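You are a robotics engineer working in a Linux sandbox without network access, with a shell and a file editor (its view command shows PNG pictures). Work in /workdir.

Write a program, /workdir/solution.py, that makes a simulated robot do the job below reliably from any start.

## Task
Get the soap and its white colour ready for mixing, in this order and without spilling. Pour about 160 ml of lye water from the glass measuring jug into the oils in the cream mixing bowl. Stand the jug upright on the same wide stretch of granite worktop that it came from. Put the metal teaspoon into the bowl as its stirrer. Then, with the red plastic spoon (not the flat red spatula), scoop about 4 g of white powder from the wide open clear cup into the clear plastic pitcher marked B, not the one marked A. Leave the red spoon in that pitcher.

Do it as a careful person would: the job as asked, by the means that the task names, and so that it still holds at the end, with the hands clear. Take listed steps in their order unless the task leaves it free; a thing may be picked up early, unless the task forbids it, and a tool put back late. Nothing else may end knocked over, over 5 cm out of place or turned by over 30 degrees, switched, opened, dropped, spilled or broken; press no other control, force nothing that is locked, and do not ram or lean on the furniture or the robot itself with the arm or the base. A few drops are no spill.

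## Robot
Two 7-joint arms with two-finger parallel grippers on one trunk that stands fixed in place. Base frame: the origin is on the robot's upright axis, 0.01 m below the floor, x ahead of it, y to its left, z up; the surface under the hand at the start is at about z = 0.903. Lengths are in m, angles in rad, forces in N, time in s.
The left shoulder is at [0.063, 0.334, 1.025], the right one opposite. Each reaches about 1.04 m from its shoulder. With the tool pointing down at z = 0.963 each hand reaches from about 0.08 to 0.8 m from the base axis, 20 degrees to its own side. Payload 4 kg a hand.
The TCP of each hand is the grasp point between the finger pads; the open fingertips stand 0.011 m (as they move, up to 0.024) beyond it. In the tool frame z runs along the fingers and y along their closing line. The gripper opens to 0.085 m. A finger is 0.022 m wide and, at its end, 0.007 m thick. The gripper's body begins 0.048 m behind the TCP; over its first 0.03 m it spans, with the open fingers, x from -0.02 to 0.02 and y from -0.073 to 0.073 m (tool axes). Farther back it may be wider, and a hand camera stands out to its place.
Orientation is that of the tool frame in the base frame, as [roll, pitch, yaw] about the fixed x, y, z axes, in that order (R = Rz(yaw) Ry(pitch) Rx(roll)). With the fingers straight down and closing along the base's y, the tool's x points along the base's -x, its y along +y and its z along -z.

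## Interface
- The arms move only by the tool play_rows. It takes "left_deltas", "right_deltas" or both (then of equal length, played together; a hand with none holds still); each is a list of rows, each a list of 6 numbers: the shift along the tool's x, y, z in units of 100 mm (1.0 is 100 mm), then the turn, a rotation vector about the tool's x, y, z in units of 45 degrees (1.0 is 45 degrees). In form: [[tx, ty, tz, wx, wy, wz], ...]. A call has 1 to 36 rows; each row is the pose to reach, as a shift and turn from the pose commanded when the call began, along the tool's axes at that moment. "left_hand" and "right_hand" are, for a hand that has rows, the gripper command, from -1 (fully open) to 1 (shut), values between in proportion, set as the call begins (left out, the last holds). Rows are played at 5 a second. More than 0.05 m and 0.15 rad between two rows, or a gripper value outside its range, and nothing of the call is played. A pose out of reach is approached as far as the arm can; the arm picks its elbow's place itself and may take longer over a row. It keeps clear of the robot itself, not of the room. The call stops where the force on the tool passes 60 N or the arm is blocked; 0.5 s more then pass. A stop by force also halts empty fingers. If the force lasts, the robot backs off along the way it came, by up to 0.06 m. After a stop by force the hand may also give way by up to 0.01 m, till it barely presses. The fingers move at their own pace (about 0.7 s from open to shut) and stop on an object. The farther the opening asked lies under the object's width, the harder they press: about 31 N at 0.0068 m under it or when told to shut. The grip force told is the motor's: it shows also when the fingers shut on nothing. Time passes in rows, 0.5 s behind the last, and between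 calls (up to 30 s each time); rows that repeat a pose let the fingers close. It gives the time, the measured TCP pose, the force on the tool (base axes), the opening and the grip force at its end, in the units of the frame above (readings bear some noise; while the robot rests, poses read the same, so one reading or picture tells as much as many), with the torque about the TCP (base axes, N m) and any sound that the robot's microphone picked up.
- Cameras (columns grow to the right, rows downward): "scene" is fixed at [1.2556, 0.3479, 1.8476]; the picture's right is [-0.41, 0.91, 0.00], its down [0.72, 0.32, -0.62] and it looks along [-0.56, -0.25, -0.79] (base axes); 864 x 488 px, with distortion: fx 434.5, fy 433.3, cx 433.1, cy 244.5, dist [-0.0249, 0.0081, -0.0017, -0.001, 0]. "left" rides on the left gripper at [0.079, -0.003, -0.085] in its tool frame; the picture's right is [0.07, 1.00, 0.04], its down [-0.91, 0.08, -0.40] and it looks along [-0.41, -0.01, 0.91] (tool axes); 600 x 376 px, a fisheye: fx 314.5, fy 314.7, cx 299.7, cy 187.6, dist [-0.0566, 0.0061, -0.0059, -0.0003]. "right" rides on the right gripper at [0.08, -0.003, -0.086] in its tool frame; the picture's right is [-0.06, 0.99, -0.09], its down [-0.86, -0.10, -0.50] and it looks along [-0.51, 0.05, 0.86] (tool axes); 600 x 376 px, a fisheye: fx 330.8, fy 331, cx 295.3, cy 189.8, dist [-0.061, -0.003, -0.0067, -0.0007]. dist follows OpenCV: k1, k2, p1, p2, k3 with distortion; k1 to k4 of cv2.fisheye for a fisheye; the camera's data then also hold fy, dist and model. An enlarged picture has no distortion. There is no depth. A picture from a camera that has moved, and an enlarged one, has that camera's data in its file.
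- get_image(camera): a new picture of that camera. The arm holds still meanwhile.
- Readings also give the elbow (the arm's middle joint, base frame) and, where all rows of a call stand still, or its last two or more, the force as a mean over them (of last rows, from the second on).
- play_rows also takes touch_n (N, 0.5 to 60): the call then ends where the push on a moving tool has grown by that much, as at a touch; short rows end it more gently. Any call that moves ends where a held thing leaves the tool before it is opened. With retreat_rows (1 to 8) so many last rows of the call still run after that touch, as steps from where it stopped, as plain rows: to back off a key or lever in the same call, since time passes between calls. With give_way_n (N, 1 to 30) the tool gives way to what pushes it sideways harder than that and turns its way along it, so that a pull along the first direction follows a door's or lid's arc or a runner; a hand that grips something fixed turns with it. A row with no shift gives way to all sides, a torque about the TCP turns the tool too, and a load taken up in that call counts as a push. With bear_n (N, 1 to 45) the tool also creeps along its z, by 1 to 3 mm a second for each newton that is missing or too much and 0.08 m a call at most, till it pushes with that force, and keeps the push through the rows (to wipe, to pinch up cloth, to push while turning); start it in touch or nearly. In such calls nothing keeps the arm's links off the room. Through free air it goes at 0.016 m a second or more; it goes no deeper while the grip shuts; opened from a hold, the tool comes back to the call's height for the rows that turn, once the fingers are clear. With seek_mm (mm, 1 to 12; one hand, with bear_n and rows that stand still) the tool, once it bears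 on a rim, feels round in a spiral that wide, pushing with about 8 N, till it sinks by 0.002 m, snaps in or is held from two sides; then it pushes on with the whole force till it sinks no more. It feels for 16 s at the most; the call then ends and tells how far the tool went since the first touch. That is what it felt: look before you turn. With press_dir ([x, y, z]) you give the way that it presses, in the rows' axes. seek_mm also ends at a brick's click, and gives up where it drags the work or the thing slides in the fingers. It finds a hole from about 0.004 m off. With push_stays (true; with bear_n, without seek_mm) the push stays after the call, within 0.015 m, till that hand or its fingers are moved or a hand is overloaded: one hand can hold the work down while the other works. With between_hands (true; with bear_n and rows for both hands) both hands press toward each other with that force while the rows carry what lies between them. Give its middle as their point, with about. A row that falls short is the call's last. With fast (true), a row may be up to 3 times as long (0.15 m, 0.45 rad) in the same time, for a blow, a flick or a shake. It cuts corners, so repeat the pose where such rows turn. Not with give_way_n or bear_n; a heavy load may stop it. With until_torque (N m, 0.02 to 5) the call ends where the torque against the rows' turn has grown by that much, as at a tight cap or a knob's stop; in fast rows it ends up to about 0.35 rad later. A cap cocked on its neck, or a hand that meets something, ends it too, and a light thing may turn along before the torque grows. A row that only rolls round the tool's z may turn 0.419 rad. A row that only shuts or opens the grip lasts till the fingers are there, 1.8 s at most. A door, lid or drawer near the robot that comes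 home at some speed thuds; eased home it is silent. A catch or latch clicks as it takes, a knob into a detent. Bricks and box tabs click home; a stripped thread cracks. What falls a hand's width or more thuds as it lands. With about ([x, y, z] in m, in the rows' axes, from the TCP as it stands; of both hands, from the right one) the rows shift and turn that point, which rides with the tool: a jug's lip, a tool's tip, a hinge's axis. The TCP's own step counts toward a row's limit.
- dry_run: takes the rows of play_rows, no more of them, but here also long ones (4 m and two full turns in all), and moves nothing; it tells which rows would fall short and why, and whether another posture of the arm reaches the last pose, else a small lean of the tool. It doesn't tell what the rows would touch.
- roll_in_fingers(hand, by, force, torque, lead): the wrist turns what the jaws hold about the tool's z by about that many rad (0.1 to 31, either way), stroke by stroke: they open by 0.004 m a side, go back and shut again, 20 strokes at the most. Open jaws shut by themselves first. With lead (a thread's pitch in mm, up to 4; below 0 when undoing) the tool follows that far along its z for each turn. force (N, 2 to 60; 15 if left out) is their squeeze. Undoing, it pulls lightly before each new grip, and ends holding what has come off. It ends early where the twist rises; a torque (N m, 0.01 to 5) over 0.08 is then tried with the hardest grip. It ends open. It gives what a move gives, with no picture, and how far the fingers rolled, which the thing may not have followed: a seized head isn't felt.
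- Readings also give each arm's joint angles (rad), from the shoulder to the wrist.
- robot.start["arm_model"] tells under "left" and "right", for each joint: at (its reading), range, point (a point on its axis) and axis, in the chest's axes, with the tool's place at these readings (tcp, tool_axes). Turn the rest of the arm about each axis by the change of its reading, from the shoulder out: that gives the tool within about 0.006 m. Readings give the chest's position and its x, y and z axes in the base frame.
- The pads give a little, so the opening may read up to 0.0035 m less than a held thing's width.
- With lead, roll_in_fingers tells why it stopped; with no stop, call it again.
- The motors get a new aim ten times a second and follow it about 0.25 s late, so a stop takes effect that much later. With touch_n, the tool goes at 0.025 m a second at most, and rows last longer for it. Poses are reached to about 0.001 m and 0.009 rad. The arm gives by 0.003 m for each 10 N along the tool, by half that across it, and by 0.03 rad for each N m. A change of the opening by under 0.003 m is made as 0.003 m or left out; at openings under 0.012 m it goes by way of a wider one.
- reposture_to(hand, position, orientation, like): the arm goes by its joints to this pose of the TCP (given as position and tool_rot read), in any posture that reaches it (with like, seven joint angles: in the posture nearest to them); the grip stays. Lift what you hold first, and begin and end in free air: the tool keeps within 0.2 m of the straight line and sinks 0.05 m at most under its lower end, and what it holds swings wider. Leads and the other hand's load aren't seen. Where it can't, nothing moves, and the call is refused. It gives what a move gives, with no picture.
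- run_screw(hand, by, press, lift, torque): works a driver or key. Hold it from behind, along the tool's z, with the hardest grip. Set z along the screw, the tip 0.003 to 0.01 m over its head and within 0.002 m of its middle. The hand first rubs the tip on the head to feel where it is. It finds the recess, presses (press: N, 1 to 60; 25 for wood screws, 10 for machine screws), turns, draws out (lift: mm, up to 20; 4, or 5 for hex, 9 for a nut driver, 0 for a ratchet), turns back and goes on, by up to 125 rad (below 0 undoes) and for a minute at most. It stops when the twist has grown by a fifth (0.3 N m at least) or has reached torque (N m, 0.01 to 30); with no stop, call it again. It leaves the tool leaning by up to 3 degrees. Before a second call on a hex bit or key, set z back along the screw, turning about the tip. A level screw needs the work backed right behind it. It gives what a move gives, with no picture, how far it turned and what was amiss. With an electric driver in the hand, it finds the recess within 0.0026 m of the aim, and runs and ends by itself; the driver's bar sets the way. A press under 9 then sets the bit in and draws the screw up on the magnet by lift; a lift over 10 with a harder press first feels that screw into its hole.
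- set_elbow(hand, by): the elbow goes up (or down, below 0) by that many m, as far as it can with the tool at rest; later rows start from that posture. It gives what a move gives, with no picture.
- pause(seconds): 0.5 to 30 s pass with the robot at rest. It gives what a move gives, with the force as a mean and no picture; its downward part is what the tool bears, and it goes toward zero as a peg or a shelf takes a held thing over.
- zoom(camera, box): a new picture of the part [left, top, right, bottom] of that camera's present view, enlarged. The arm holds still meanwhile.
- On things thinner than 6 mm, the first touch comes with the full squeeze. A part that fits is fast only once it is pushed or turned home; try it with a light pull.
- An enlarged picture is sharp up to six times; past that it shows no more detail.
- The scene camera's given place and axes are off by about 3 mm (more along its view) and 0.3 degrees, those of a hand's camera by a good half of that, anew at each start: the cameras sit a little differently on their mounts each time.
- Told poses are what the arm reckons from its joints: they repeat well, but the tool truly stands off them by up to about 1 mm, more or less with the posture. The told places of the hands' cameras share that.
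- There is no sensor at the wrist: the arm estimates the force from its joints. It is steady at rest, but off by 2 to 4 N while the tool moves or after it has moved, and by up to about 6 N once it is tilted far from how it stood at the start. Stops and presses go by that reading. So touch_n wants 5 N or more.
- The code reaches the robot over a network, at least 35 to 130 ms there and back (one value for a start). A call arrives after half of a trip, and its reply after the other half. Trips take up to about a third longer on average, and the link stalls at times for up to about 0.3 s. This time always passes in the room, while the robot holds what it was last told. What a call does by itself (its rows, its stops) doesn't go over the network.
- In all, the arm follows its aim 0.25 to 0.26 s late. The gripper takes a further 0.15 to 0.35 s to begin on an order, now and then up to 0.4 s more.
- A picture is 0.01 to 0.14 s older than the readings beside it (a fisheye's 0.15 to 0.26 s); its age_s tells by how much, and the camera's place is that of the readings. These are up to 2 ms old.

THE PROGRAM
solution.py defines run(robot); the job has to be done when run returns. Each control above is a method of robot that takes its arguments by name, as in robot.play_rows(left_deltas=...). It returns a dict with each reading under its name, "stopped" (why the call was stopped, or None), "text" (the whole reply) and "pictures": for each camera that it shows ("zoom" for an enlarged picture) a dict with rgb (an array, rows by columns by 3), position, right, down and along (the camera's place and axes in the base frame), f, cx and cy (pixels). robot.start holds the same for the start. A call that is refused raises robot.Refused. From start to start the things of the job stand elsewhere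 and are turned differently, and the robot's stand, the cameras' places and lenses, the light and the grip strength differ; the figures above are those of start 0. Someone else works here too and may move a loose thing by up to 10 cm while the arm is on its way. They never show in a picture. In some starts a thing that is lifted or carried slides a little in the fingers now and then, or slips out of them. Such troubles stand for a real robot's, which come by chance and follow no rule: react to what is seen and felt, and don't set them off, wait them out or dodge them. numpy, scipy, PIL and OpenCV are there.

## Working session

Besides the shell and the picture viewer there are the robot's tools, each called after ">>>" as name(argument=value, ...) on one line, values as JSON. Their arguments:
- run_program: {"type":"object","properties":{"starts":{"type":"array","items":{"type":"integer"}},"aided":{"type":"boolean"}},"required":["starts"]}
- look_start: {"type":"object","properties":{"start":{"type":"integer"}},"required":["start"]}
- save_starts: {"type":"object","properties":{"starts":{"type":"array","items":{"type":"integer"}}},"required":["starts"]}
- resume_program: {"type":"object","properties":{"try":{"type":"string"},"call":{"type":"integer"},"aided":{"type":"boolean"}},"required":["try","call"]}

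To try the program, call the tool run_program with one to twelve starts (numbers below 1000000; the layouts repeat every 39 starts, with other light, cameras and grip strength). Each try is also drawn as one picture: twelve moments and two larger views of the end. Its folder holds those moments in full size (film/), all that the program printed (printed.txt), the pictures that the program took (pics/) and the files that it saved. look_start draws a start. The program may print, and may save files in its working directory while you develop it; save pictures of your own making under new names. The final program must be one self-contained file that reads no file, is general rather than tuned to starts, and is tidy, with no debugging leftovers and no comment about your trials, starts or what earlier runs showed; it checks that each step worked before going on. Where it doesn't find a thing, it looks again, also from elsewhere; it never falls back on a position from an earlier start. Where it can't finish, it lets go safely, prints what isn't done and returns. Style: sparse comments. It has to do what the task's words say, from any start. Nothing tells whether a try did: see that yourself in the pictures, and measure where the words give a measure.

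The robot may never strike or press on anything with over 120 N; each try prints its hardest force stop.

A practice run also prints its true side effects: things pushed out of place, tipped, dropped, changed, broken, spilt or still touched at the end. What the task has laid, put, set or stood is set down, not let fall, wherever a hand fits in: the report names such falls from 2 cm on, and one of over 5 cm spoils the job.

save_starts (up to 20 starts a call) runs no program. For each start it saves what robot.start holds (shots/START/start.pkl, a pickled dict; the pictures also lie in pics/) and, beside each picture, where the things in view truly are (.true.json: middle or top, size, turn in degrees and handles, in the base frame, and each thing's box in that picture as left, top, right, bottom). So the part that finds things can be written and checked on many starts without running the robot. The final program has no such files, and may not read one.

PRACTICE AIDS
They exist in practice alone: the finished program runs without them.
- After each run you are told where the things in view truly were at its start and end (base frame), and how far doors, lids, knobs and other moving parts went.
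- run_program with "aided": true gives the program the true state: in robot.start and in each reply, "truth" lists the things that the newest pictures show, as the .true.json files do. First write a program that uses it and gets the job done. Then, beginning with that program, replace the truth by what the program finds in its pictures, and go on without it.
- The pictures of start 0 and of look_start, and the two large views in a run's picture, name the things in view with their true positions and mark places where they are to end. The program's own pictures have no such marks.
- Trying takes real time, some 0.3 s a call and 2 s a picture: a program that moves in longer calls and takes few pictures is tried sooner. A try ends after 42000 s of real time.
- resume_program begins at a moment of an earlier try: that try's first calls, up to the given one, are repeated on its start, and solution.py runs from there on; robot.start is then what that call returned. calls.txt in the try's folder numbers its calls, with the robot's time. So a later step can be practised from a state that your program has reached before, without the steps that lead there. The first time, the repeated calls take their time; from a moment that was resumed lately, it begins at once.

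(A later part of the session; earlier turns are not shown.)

```bash
cd /workdir && cat src/07_things.py src/08_world.py src/09_amounts.py
```

```text
# ---------------------------------------------------------------- finding things

def redness(rgb):
    """From -1 for what is not red to 1 for what is."""
    return np.clip(((rgb[..., 0] - np.maximum(rgb[..., 1], rgb[..., 2])) / (rgb[..., 0] + 20) - 0.375) * 8, -1, 1)


def red_depth(rgb):
    """About 1 within what is red, and ever less away from it."""
    red = np.uint8(redness(rgb) > -0.5)
    inside, outside = (cv2.distanceTransform(mask, cv2.DIST_L2, 5) for mask in (red, 1 - red))
    return blur(1 / (1 + outside / 4) + np.minimum(inside, 2) / 20, 0.7)


def edges(rgb):
    """The way that sharp edges run, as the cosine and sine of twice their normal's angle."""
    light = np.log(rgb + 15)
    light -= blur(light, 2.0)
    dx, dy = (cv2.Scharr(light, -1, *order, scale=1 / 32) for order in ((0, 1), (1, 0)))
    xx, yy, xy = (blur(grey(product), 0.6) for product in (dx * dx, dy * dy, dx * dy))
    return np.dstack([xx - yy, 2 * xy]) / (xx + yy + 0.03 ** 2)[..., None]


def edges_on_granite(rgb):
    """Edges, without those of red and of black things."""
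    dark = np.float32(grey(rgb) < 0.45 * np.percentile(grey(rgb[::4, ::4]), 70))
    return edges(rgb) * (shrink(redness(rgb) < 0, 3) * np.clip(2.7 - 5 * cv2.blur(dark, (41, 41)), 0.3, 1))[..., None]


class Stack:
    """A feature of several views, each laid on a plane; it can be read at any point as the mean over the views."""

    def __init__(self, views, feature, grid, planes):
        self.grid, self.layers = grid, []
        for view, plane in zip(views, planes):
            rgb, detail = view.sample(apply(plane, grid.at(0)))
            weight = cv2.erode(np.minimum(detail, 1.3) ** 2, None)[..., None]
            eye = apply(inverse(plane), view.eye)
            x, y = eye[:2] - grid.low
            lens = np.array([[0, -eye[2], y], [-eye[2], 0, x], [0, 0, grid.cell]]) @ (shift(-eye) @ inverse(plane))[:3]
            self.layers.append((lens, np.dstack([np.atleast_3d(feature(rgb)) * weight, weight])))

    def at(self, points):
        points = np.float32(points)
        total = sum(cv2.remap(layer, cv2.perspectiveTransform(points, lens), None, cv2.INTER_LINEAR)
                    for lens, layer in self.layers)
        return total[..., :-1] / (total[..., -1:] + 0.4)


class Shape:
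    """What a thing looks like.

    Each part lists marks: x, y, z in mm, a weight and the angle of the outline's normal. It takes a score of least
    to find the thing, and of faint to see that it is still there. A vessel has a wall (lower radius, upper radius,
    height, half thickness) and knobs (x, z, radius); what is carried has balls that cover it.
    """

    def __init__(self, name, feature, parts, least, faint=0.0, wall=None, knobs=(), balls=(), sought=None):
        self.name, self.least, self.faint, self.wall, self.knobs = name, least, faint, wall, knobs
        self.feature, self.sought = feature, sought or feature
        self.balls = np.reshape(balls, (-1, 4))
        self.turns = 1 if wall else 100
        marks = np.vstack(parts)
        self.points, self.normals = marks[:, :3] / 1000, marks[:, 4]
        self.part = np.repeat(np.arange(len(parts)), [len(part) for part in parts])
        self.weight = marks[:, 3] / np.bincount(self.part, np.abs(marks[:, 3]))[self.part]
        self.reach = np.linalg.norm(self.points[:, :2], axis=1).max()
        self.height = self.points[:, 2].mean()

    def weights(self, yaws):
        angles = 2 * (self.normals + np.asarray(yaws)[..., None])
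        channels = [np.cos(angles), np.sin(angles)] if self.feature is edges else [np.ones_like(angles)]
        return np.float32(np.stack(channels, axis=-1) * self.weight[:, None])

    def candidates(self, stack, top, scale, count):
        """The places (x, y, yaw) in the stack's area that look most like the thing."""
        grid = Grid(stack.grid.low, stack.grid.xy[-1, -1], 0.001 if self.turns == 1 else 0.002)
        spacing = 0.001 if self.turns == 1 else 0.005
        levels, level = np.unique(np.round(self.points[:, 2] * scale / spacing), return_inverse=True)
        rim = int(self.reach * scale / grid.cell) + 2
        planes = [np.pad(np.moveaxis(stack.at(grid.at(top + k * spacing)), 2, 0), [(0, 0), (rim, rim), (rim, rim)])
                  for k in levels]
        best, best_yaw = np.full((2, *grid.shape), -9, np.float32)
        for yaw in np.arange(self.turns) * 2 * np.pi / self.turns:
            sums = np.zeros((self.part[-1] + 1, *grid.shape), np.float32)
            cells = np.round(apply(turn(yaw * Z), self.points * scale)[:, :2] / grid.cell).astype(int) + rim
            for (i, j), part, k, weights in zip(cells, self.part, level, self.weights(yaw)):
                for plane, weight in zip(planes[k], weights):
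                    sums[part] += weight * plane[i:i + grid.shape[0], j:j + grid.shape[1]]
            score = sums.mean(axis=0) + sums.min(axis=0)
            best_yaw[score > best] = yaw
            best = np.maximum(best, score)
        peaks = best == cv2.dilate(best, np.ones((21, 21), np.uint8))
        return np.c_[grid.xy[peaks], best_yaw[peaks]][np.argsort(-best[peaks])[:count]]

    def scores(self, stack, poses, scale):
        """How well the thing fits at each of the poses."""
        points = (self.points * np.reshape(scale, (-1, 1, 1))) @ poses[:, :3, :3].transpose(0, 2, 1) + poses[:, None, :3, 3]
        marks = (stack.at(points) * self.weights(np.arctan2(poses[:, 1, 0], poses[:, 0, 0]))).sum(axis=2)
        sums = marks @ np.eye(self.part[-1] + 1)[self.part]
        return (sums.mean(axis=1) + sums.min(axis=1)) / 2

    def fit(self, stack, trial, loose):
        """The best fit near a trial: x, y, yaw, z and scale, of which the last two change only if loose."""
        steps = np.array(np.meshgrid(*[[0, -1, 1]] * 3, *[[0, -1, 1] if loose else [0]] * 2)).reshape(5, -1).T
        sweep = np.outer(rad(np.arange(0, 360, 2)), np.eye(5)[2])
        for size in (1, 1, 1, 0.6, 0.6, 0.3, 0.3, 0.15, 0.07):
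            trials = trial + steps * size * [0.0012, 0.0012, 0 if self.wall and not self.knobs else 0.02, 0.001, 0.01]
            if size >= 0.6 and self.knobs:
                trials = np.vstack([trials, trial + sweep])
            poses = np.array([placed((x, y, z), yaw) for x, y, yaw, z, _ in trials])
            scores = self.scores(stack, poses, trials[:, 4])
            trial = trials[np.argmax(scores)]
        return Thing(self, poses[np.argmax(scores)], trial[4], scores.max())

    def find(self, views, top, scale, area=AREA, loose=False):
        """Everything in the area that may be this thing, the likeliest first."""
        stack = Stack(views, self.sought, Grid(*area, 0.001), [shift((top + self.height * scale) * Z)] * len(views))
        things = [self.fit(stack, np.r_[place, top, size], loose)
                  for size in scale * np.array([0.93, 0.965, 1, 1.035, 1.07] if loose else [1])
                  for place in self.candidates(stack, top, size, 2 if loose else 6)]
        return sorted((thing for thing in things if thing.score > self.least), key=lambda thing: -thing.score)

    def in_hand(self, views, thing, tool):
        """The thing as it sits in the fingers, where it may have slid and turned between the pads."""
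        planes = [facing(thing.middle, view.eye) for view in views]
        stack = Stack(views, self.feature, Grid(*around((0, 0), 0.17), 0.001), planes)

        def best(moves, pose):
            poses = tool @ moves @ inverse(tool) @ pose
            drift = np.linalg.norm((poses - thing.pose)[:, :3] @ np.c_[self.points, np.ones(len(self.points))].T, axis=1)
            scores = self.scores(stack, poses, thing.scale) - 5 * drift.mean(axis=1)
            return poses[np.argmax(scores)], scores.max()

        slides = np.array([shift((x, 0, z)) for x, z in itertools.product(np.arange(-0.02, 0.021, 0.002), repeat=2)])
        pose, score = best(np.vstack([slides @ turn(angle * Y) for angle in rad(np.arange(-24, 25, 1.5))]), thing.pose)
        for size in (1, 1, 0.5, 0.5, 0.25):
            steps = np.array(list(itertools.product((0, -size, size), repeat=3)))
            slides = np.array([shift(step * 0.001) for step in steps])
            pose, score = best(np.vstack([slides @ turn(step * 0.01) for step in steps]), pose)
        return Thing(thing.shape, pose, thing.scale, score)


class Thing:
    """A thing where it was found; its frame stands on the worktop, with x towards its spout or its tip."""

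    def __init__(self, shape, pose, scale, score):
        self.shape, self.pose, self.scale, self.score = shape, pose, scale, score

    @property
    def foot(self):
        return self.pose[:3, 3]

    @property
    def middle(self):
        return self.point(0, 0, self.shape.height)

    def point(self, x, y, z):
        return apply(self.pose, np.array([x, y, z]) * self.scale)

    def seen_in(self, views):
        """Whether the views show the thing at this place."""
        shape, planes = self.shape, [shift(self.middle)] * len(views)
        stack = Stack(views, shape.feature, Grid(*around((0, 0), shape.reach + 0.05), 0.001), planes)
        seen = shape.fit(stack, np.r_[self.foot[:2], yaw_of(self.pose), self.foot[2], self.scale], False)
        unturned = shape.scores(stack, placed(seen.foot, yaw_of(self.pose))[None], self.scale)[0]
        near = np.linalg.norm(seen.foot - self.foot) < (0.004 if shape.wall else 0.006)
        return near and unturned > max(shape.faint, 0.8 * seen.score)

    def hull(self):
        if not self.shape.wall:
            return apply(self.pose, self.shape.points * self.scale)
        foot, rim, height, skin = np.array(self.shape.wall) * self.scale
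        return self.foot + np.vstack([heading_circle(24) * (foot + skin), heading_circle(24) * (rim + skin) + height * Z])

    def load(self, grasp):
        """Balls that cover the thing, in the frame of a tool that holds it."""
        return np.c_[apply(inverse(grasp), self.shape.balls[:, :3] * self.scale), self.shape.balls[:, 3]]

    def gap(self, points):
        """How far the points are from the wall, the handle and the spout."""
        foot, rim, height, skin = np.array(self.shape.wall) * self.scale
        x, y, z = np.moveaxis(apply(inverse(self.pose), points), -1, 0)
        out = np.hypot(x, y) - foot
        share = np.clip((out * (rim - foot) + z * height) / ((rim - foot) ** 2 + height ** 2), 0, 1)
        knobs = [np.sqrt((x - a) ** 2 + y ** 2 + (z - c) ** 2) - radius for a, c, radius in self.shape.knobs]
        return np.min([np.hypot(out - share * (rim - foot), z - share * height) - skin] + knobs, axis=0)


def rings(*circles, spout=(0.0, 1.0)):
    """Three parts of level circles (z, radius, weight); a spout (length, width in degrees) bulges out of them."""
    angles = rad(np.arange(-180, 180, 3))
    bulge = spout[0] * np.exp(-(angles / rad(spout[1])) ** 2)
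    marks = np.stack([np.c_[(radius + bulge) * np.cos(angles), (radius + bulge) * np.sin(angles),
                            np.tile([z, weight], (len(angles), 1)), angles] for z, radius, weight in circles], axis=1)
    return [part.reshape(-1, 5) for part in np.split(marks, 3)]


def flanks(x, half_width, z, weight=1.0):
    """Marks on both sides of something that lies along x."""
    normals = np.arctan2(1, -np.gradient(half_width, x))
    return np.vstack([np.column_stack(np.broadcast_arrays(x, side * half_width, z, weight, side * normals))
                      for side in (-1, 1)])


def oval(middle, half_length, half_width, z, weight=1.0):
    normals = np.arange(32) * np.pi / 16
    x, y = (unit(heading_circle(32)[:, :2] * [half_length, half_width]) * [half_length, half_width]).T
    return np.column_stack(np.broadcast_arrays(middle + x, y, z, weight, normals))


def teaspoon_parts():
    def handle(x):
        half_width = np.interp(x, [-64, -40, 15], [4.7, 4.2, 2.2])
        z = np.interp(x, [-48, -30, 0, 12], [1.3, 3.7, 10, 11.5])
        return np.vstack([flanks(x, half_width, z), flanks(x, half_width + 6, z, -1)[::2]])

    return [handle(np.linspace(-64, -24, 12)), handle(np.linspace(-20, 18, 12)), oval(46, 22, 13.8, 9.5)]


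def spoon_parts():
    x = np.linspace(-93, 50, 12)
    half_width, z = np.interp(x, [-93, 50], [5.6, 3.2]), np.interp(x, [-93, 50], [3.5, 8])
    ends = np.array([(-100, 0, 3, -3, 0), (-95, 0, 3, 3, 0)])
    return [np.vstack([flanks(x, half_width - 1.5, z), flanks(x, half_width + 2.5, z, -1), ends]),
            np.vstack([oval(76, 19, 12, 9), oval(76, 23, 16, 9, -1)])]


def spoon_body():
    x = np.linspace(-60, 50, 16)
    keel = [(along, 0, z, 2, 0) for along, z in ((64, 3), (70, 1.5), (76, 1), (82, 1.5), (88, 3))]
    return [flanks(x, np.interp(x, [-93, 50], [4.8, 2.4]), np.interp(x, [-93, 50], [2, 7.5])),
            np.vstack([oval(76, 19.8, 12.8, 8.5), keel])]


BOWL = Shape("mixing bowl", ridges, rings((120, 103.5, -1), (120, 107.5, 1), (120, 113.5, 1), (120, 118, -1)),
             0.25, 0.13, wall=(0.085, 0.11, 0.116, 0.008))
JUG = Shape("glass jug", ridges, rings((103.5, 56.9, 1), spout=(10.8, 17.3)), 0.6, 0.35,
            wall=(0.043, 0.057, 0.102, 0.003),
            knobs=[(0.06, 0.096, 0.011), (-0.075, 0.092, 0.012)] + [(-0.1, z, 0.013) for z in (0.04, 0.06, 0.082)],
            balls=[(0, 0, 0.08, 0.062), (-0.09, 0, 0.07, 0.03)]
            + [(x, y, 0.03, 0.02) for x, y, _ in heading_circle(5) * 0.03])
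PITCHER = Shape("pitcher B", ridges, rings((137.2, 60, 1), spout=(17.4, 13)), 0.6, 0.35,
                wall=(0.046, 0.06, 0.137, 0.002),
                knobs=[(0.068, 0.128, 0.011), (-0.075, 0.125, 0.012)] + [(-0.094, z, 0.014) for z in (0.07, 0.095, 0.12)])
CUP = Shape("powder cup", ridges, rings((0, 34, 0.6), (25, 40.3, 0.5), (63, 43.2, 1), (63, 46, -0.6)), 0.22, 0.125,
            wall=(0.037, 0.042, 0.076, 0.003))
TEASPOON = Shape("teaspoon", edges, teaspoon_parts(), 0.1, 0.17, sought=edges_on_granite,
                 balls=[(x, 0, 0.007, 0.01) for x in (-0.06, 0.02, 0.055)])
SPOON = Shape("red spoon", redness, spoon_parts(), 0.35, 0.3,
              balls=[(x, 0, 0.007, 0.01) for x in np.linspace(-0.085, 0.085, 6)])
HELD_SPOON = Shape("red spoon", red_depth, spoon_body(), 0.6)

LETTERS = {"A": [(8, 34), (26, 6), (33, 33), (30, 22), (12, 25)],
           "B": [(8, 9), (17, 6), (27, 5), (32, 9), (27, 15), (19, 18), (28, 19), (33, 26), (25, 31), (12, 33), (16, 9)]}


def letter_on(pitcher, views):
    """Reads the label under a pitcher's rim."""
    heights = np.arange(0.132, 0.094, -0.0005)[:, None, None]
    outward = np.array([heading(yaw_of(pitcher.pose) + angle) for angle in rad(np.arange(115, 160, 0.5))])
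    points = pitcher.foot + ((0.0464 + 0.1 * heights) * outward + heights * Z) * pitcher.scale
    label = np.zeros(points.shape[:2], np.float32)
    for view in views:
        rgb, detail = view.sample(points)
        label += np.log(grey(rgb) + 15) * np.min(detail * np.abs((unit(points - view.eye) * outward).sum(axis=2))) ** 2
    likeness = {None: 0.68}
    for letter, stroke in LETTERS.items():
        pattern = cv2.polylines(np.ones((38, 42), np.float32), [np.int32(stroke)], False, 0, 5)
        likeness[letter] = cv2.matchTemplate(label, blur(pattern, 1.5), cv2.TM_CCOEFF_NORMED).max()
    return max(likeness, key=likeness.get)


# ---------------------------------------------------------------- obstacles

ROOM = Grid((0.0, -0.78), (1.115, 0.8), 0.003)
TALLEST = 0.26


def backdrops(views, top):
    """Where each view shows bare granite (another view has the same pattern there), the black hob, and wood."""
    points = ROOM.at(top)
    lights, slopes, seen = [], [], []
    for view in views:
        rgb, detail = view.sample(points, sharp=False)
        rays = np.float32(points - view.eye)
        lights.append(np.log(blur(rgb, 1.0) + 25))
        slopes.append(rays[..., :2] / rays[..., 2:])
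        seen.append(shrink(detail > 0.15, 2))
    grains = [np.tanh(np.dstack(np.gradient(grey(light))) / 0.05) for light in lights]
    likeness = np.zeros((len(views), *ROOM.shape), np.float32)
    for a, b in itertools.combinations(range(len(views)), 2):
        parallax = slopes[a] - slopes[b]
        length = np.linalg.norm(parallax, axis=2) + 1e-6
        p, q = (np.einsum("ijk,ijk->ij", grains[k], parallax) / length for k in (a, b))
        p, q = p - blur(p, 3), q - blur(q, 3)
        match = 2 * blur(p * q, 3) / (blur(p * p + q * q, 3) + 0.004) * (seen[a] & seen[b] & (length > 0.25))
        likeness[[a, b]] = np.maximum(likeness[[a, b]], match)
    masks = []
    for light, layer, known in zip(lights, likeness, seen):
        sure = shrink(layer > 0.75, 3)
        known = known & (sure.sum() > 200)
        light = light - (np.median(light[sure], axis=0) if known.any() else 0)
        tint, shade = np.ptp(light, axis=2), grey(light)
        smooth = patches((cv2.dilate(np.abs(cv2.Laplacian(shade, -1)), None) < 0.008) & (shade > 0), 100)
        plain = known & (tint < 0.15) & shrink(~smooth, 5)
        black = cv2.medianBlur(np.uint8(known & (shade < -0.6) & (tint < 0.25)), 15)
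        red, green = (light[..., :2] - light[..., 2:]).transpose(2, 0, 1)
        tan = known & (green > 0.15) & (red > 1.2 * green) & (red < np.minimum(2 * green, 0.65))
        masks.append([shrink(ndimage.binary_propagation(sure & plain, mask=(layer > 0.6) & plain), 1),
                      patches(shrink(black, 2), 2500), patches(tan, 700)])
    return np.swapaxes(masks, 0, 1)


def carve(views, top, things):
    """Heights of what stands besides the things (space is free where a camera saw through it), and bare spots."""
    granite, hob, wood = backdrops(views, top)
    slab = np.uint8(patches(granite.any(axis=0), 3000))
    cv2.fillConvexPoly(slab, np.int32(cv2.boxPoints(cv2.minAreaRect(cv2.findNonZero(slab)))), 1)
    bare = granite | (hob & (hob.sum(axis=0) > 1) & (slab > 0))
    feet = np.uint8(shrink(slab, 6) & ~bare.any(axis=0))
    for thing in things:
        outline = cv2.convexHull(np.int32((thing.hull()[:, 1::-1] - ROOM.low[::-1]) / ROOM.cell))
        cv2.fillConvexPoly(feet, outline, 0)
        cv2.polylines(feet, [outline], True, 0, 11)
    feet = ndimage.binary_opening(feet, iterations=4)
    standing = ndimage.binary_propagation(feet & shrink(slab, 17), mask=feet)
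    heights = np.zeros(ROOM.shape, np.float32)
    for z in np.arange(0, TALLEST, 0.005):
        for view, mask in zip(views, bare | wood if z > 0.095 else bare):
            spread = (view.eye[2] - top) / (view.eye[2] - top - z)
            under = (view.eye[:2] - ROOM.low)[::-1] / ROOM.cell
            standing &= cv2.warpAffine(np.uint8(mask), np.c_[np.eye(2) * spread, under * (1 - spread)],
                                       ROOM.shape[::-1], flags=cv2.WARP_INVERSE_MAP | cv2.INTER_NEAREST) == 0
        heights[standing] = z + 0.005
    roomy = ndimage.distance_transform_edt(ndimage.binary_closing(granite.any(axis=0))) * ROOM.cell > 0.055
    return ndimage.grey_closing(heights, 5), ROOM.at(top)[::8, ::8][roomy[::8, ::8]]


class World:
    """What the arms have to keep clear of: the worktop, the things of the job and all other things."""

    def __init__(self):
        self.top, self.things = 0.92, {}
        self.furnish(np.float32(ROOM.xy[..., 0] > 0.1) * TALLEST)

    def furnish(self, heights, spots=()):
        self.heights, self.spots, self.share = heights, spots, None
        self.measure(1.0)

    def measure(self, share):
        """Distances to the other things, taken at a share of the heights that they may have."""
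        if share != self.share:
            coarse = cv2.dilate(self.heights, None)[::3, ::3, None] * share
            self.field = np.float32(ndimage.distance_transform_edt(np.arange(50) * 0.009 >= coarse) - 0.5) * 0.009
            self.share = share

    def clearance(self, centres, radii, skip=(), trust=1.0):
        """Gaps of balls; those to what is exactly known count trust times over."""
        cells = np.moveaxis(centres - [*ROOM.low, self.top], -1, 0) / 0.009
        others = ndimage.map_coordinates(self.field, cells, order=1, mode="nearest")
        known = [centres[..., 2] - self.top]
        known += [thing.gap(centres) for shape, thing in self.things.items() if shape.wall and shape not in skip]
        return np.minimum(others - radii, (np.min(known, axis=0) - radii) * trust)


# ---------------------------------------------------------------- amounts

def lye_in(jug, views):
    """Millilitres in the jug, from the height of the dark bluish edge that the lye makes on its far wall."""
    heights = np.arange(0.012, 0.085, 0.00025)
    radii = (0.0407 + 0.148 * heights)[:, None, None]
    evidence = np.zeros(len(heights))
    for view in views:
        away = jug.foot - view.eye
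        arc = np.array([heading(np.arctan2(away[1], away[0]) + angle) for angle in rad(np.arange(-60, 60))])
        rgb, detail = view.sample(jug.foot + (radii * arc + heights[:, None, None] * Z) * jug.scale)
        tone = np.log(blur(rgb, 2.0) + 15) @ np.float32([2.5, -1, -1])
        sharpness = np.minimum(detail * np.linalg.norm(unit(away)[:2]), 1.5)
        evidence += np.median(np.gradient(tone, axis=0) * sharpness, axis=1)
    if evidence.max() < 0.005:
        raise Trouble("the level of the lye was not seen")
    marks = [0.006, 0.0131, 0.0216, 0.036, 0.0503, 0.0624, 0.0744, 0.086]
    return np.interp(heights[np.argmax(evidence)], marks, [0, 50, 100, 200, 300, 400, 500, 600]) * jug.scale ** 3


def hollow_of(spoon):
    return spoon.pose @ shift(np.array([0.076, 0, 0.009]) * spoon.scale)


def side_on(hollow, view):
    """Points 0.4 mm apart on an upright plane through the spoon's hollow, from 10 mm under its rim on."""
    up, across = np.mgrid[-0.01:0.04:0.0004, -0.038:0.038:0.0004][..., None]
    return apply(hollow, up * Z + across * unit(np.cross(Z, apply(inverse(hollow), view.eye))))


def face_up(hollow, view):
    """Whether the spoon's hollow, seen from the side, is wider at its top than at its bottom."""
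    widths = np.sum(redness(view.sample(side_on(hollow, view)[:32, 55:135])[0]) > 0, axis=1)
    lower, upper = np.array_split(widths[widths > 5], 2)
    return upper.sum() >= 0.9 * lower.sum()


def heap_cover(hollow, empty, full):
    """The share of the spoon's hollow that is no longer red from above."""
    grid = Grid(*around((0, 0), 0.02), 0.0004)
    points, inside = apply(hollow, grid.at(0)), ((grid.xy / (0.0185, 0.0115)) ** 2).sum(axis=2) < 1
    before, after = (np.sum(redness(view.sample(points)[0])[inside] > -0.9) for view in (empty, full))
    if before < 0.6 * inside.sum():
        raise Trouble("the red spoon's hollow was not seen")
    return max(1 - after / before, 0)


def heap_profile(hollow, empty, full):
    """Heights in mm over the spoon's rim, up to which the heap hides what was behind the empty spoon."""
    red = redness(full.sample(side_on(hollow, full)[:38, 70:120])[0]).mean(axis=1) > 0
    points = side_on(hollow @ shift((0.0004 * np.flatnonzero(red).max(initial=15) - 0.01) * Z), full)
    before, after = (np.log(blur(view.sample(points)[0], 1.0) + 20) for view in (empty, full))
    after = after[25:-25, 25:-25]

    def unlike(part):
        return np.minimum(np.abs(after - part - np.median((after - part)[::5, ::5], axis=(0, 1))), 0.08).sum()

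    behind = min((before[i:i + after.shape[0], j:j + after.shape[1]] for i, j in np.ndindex(51, 51)), key=unlike)
    after = after - np.median(after - behind, axis=(0, 1))
    change = np.maximum(after - cv2.dilate(behind, None), cv2.erode(behind, None) - after).max(axis=2)
    change *= after.min(axis=2) > np.log(90)
    heights = 0.4 * np.argmax(np.cumsum(np.clip(change / 0.03 - 1, -0.7, 1), axis=0), axis=0)
    return ndimage.median_filter(heights * (heights < 27), 19)


def powder_on(spoon, empty, full):
    """Grams on the spoon, from views of it from the side and from above."""
    cover = heap_cover(hollow_of(spoon), empty[1], full[1])
    outline = heap_profile(hollow_of(spoon), empty[0], full[0]).sum() * 0.004
    by_cover = 5.3 * cover ** 1.75
    return np.clip(1.53 * cover ** 0.75 * outline ** 0.875, 0.72 * by_cover, 1.35 * by_cover)


def metallic(rgb):
    """From 0 to 1 for what is darker than its surroundings in the bowl, or greyer and no brighter."""
    light = np.log(blur(rgb, 1.0) + 20)
    light -= cv2.resize(ndimage.percentile_filter(light[::3, ::3], 40, (15, 15, 1)), light.shape[1::-1])
    darker, greyer = -light[..., 0] * 10, (cv2.dilate(light[..., 0], None) < 0.15) * light[..., 2] * 2.5
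    return ndimage.grey_opening(np.clip(np.maximum(darker, greyer) - 0.5, 0, 1), 3)


def reddish(rgb):
    """From 0 to 1 for what is red, also behind clouded plastic."""
    return np.clip((rgb[..., 0] - rgb[..., 1:].max(axis=2)) / (rgb[..., 0] + 20) * 10 - 1.5, 0, 1)


def area_in(vessel, views, feature):
    """The mm² over which the views agree that something with that feature is inside the vessel."""
    foot, rim, height, skin = np.array(vessel.shape.wall) * vessel.scale
    stack = Stack(views, feature, Grid(*around((0, 0), 0.17), 0.001), [shift(vessel.foot + height / 2 * Z)] * len(views))
    grid = Grid(*around((0, 0), rim), 0.001)
    seen = np.zeros(grid.shape, bool)
    for share in np.linspace(0.03, 0.95, 50):
        inside = np.linalg.norm(grid.xy, axis=2) < foot + share * (rim - foot) - 2 * skin
        seen |= inside & (stack.at(vessel.foot + grid.at(share * height))[..., 0] > 0.6)
    return seen.sum()
```

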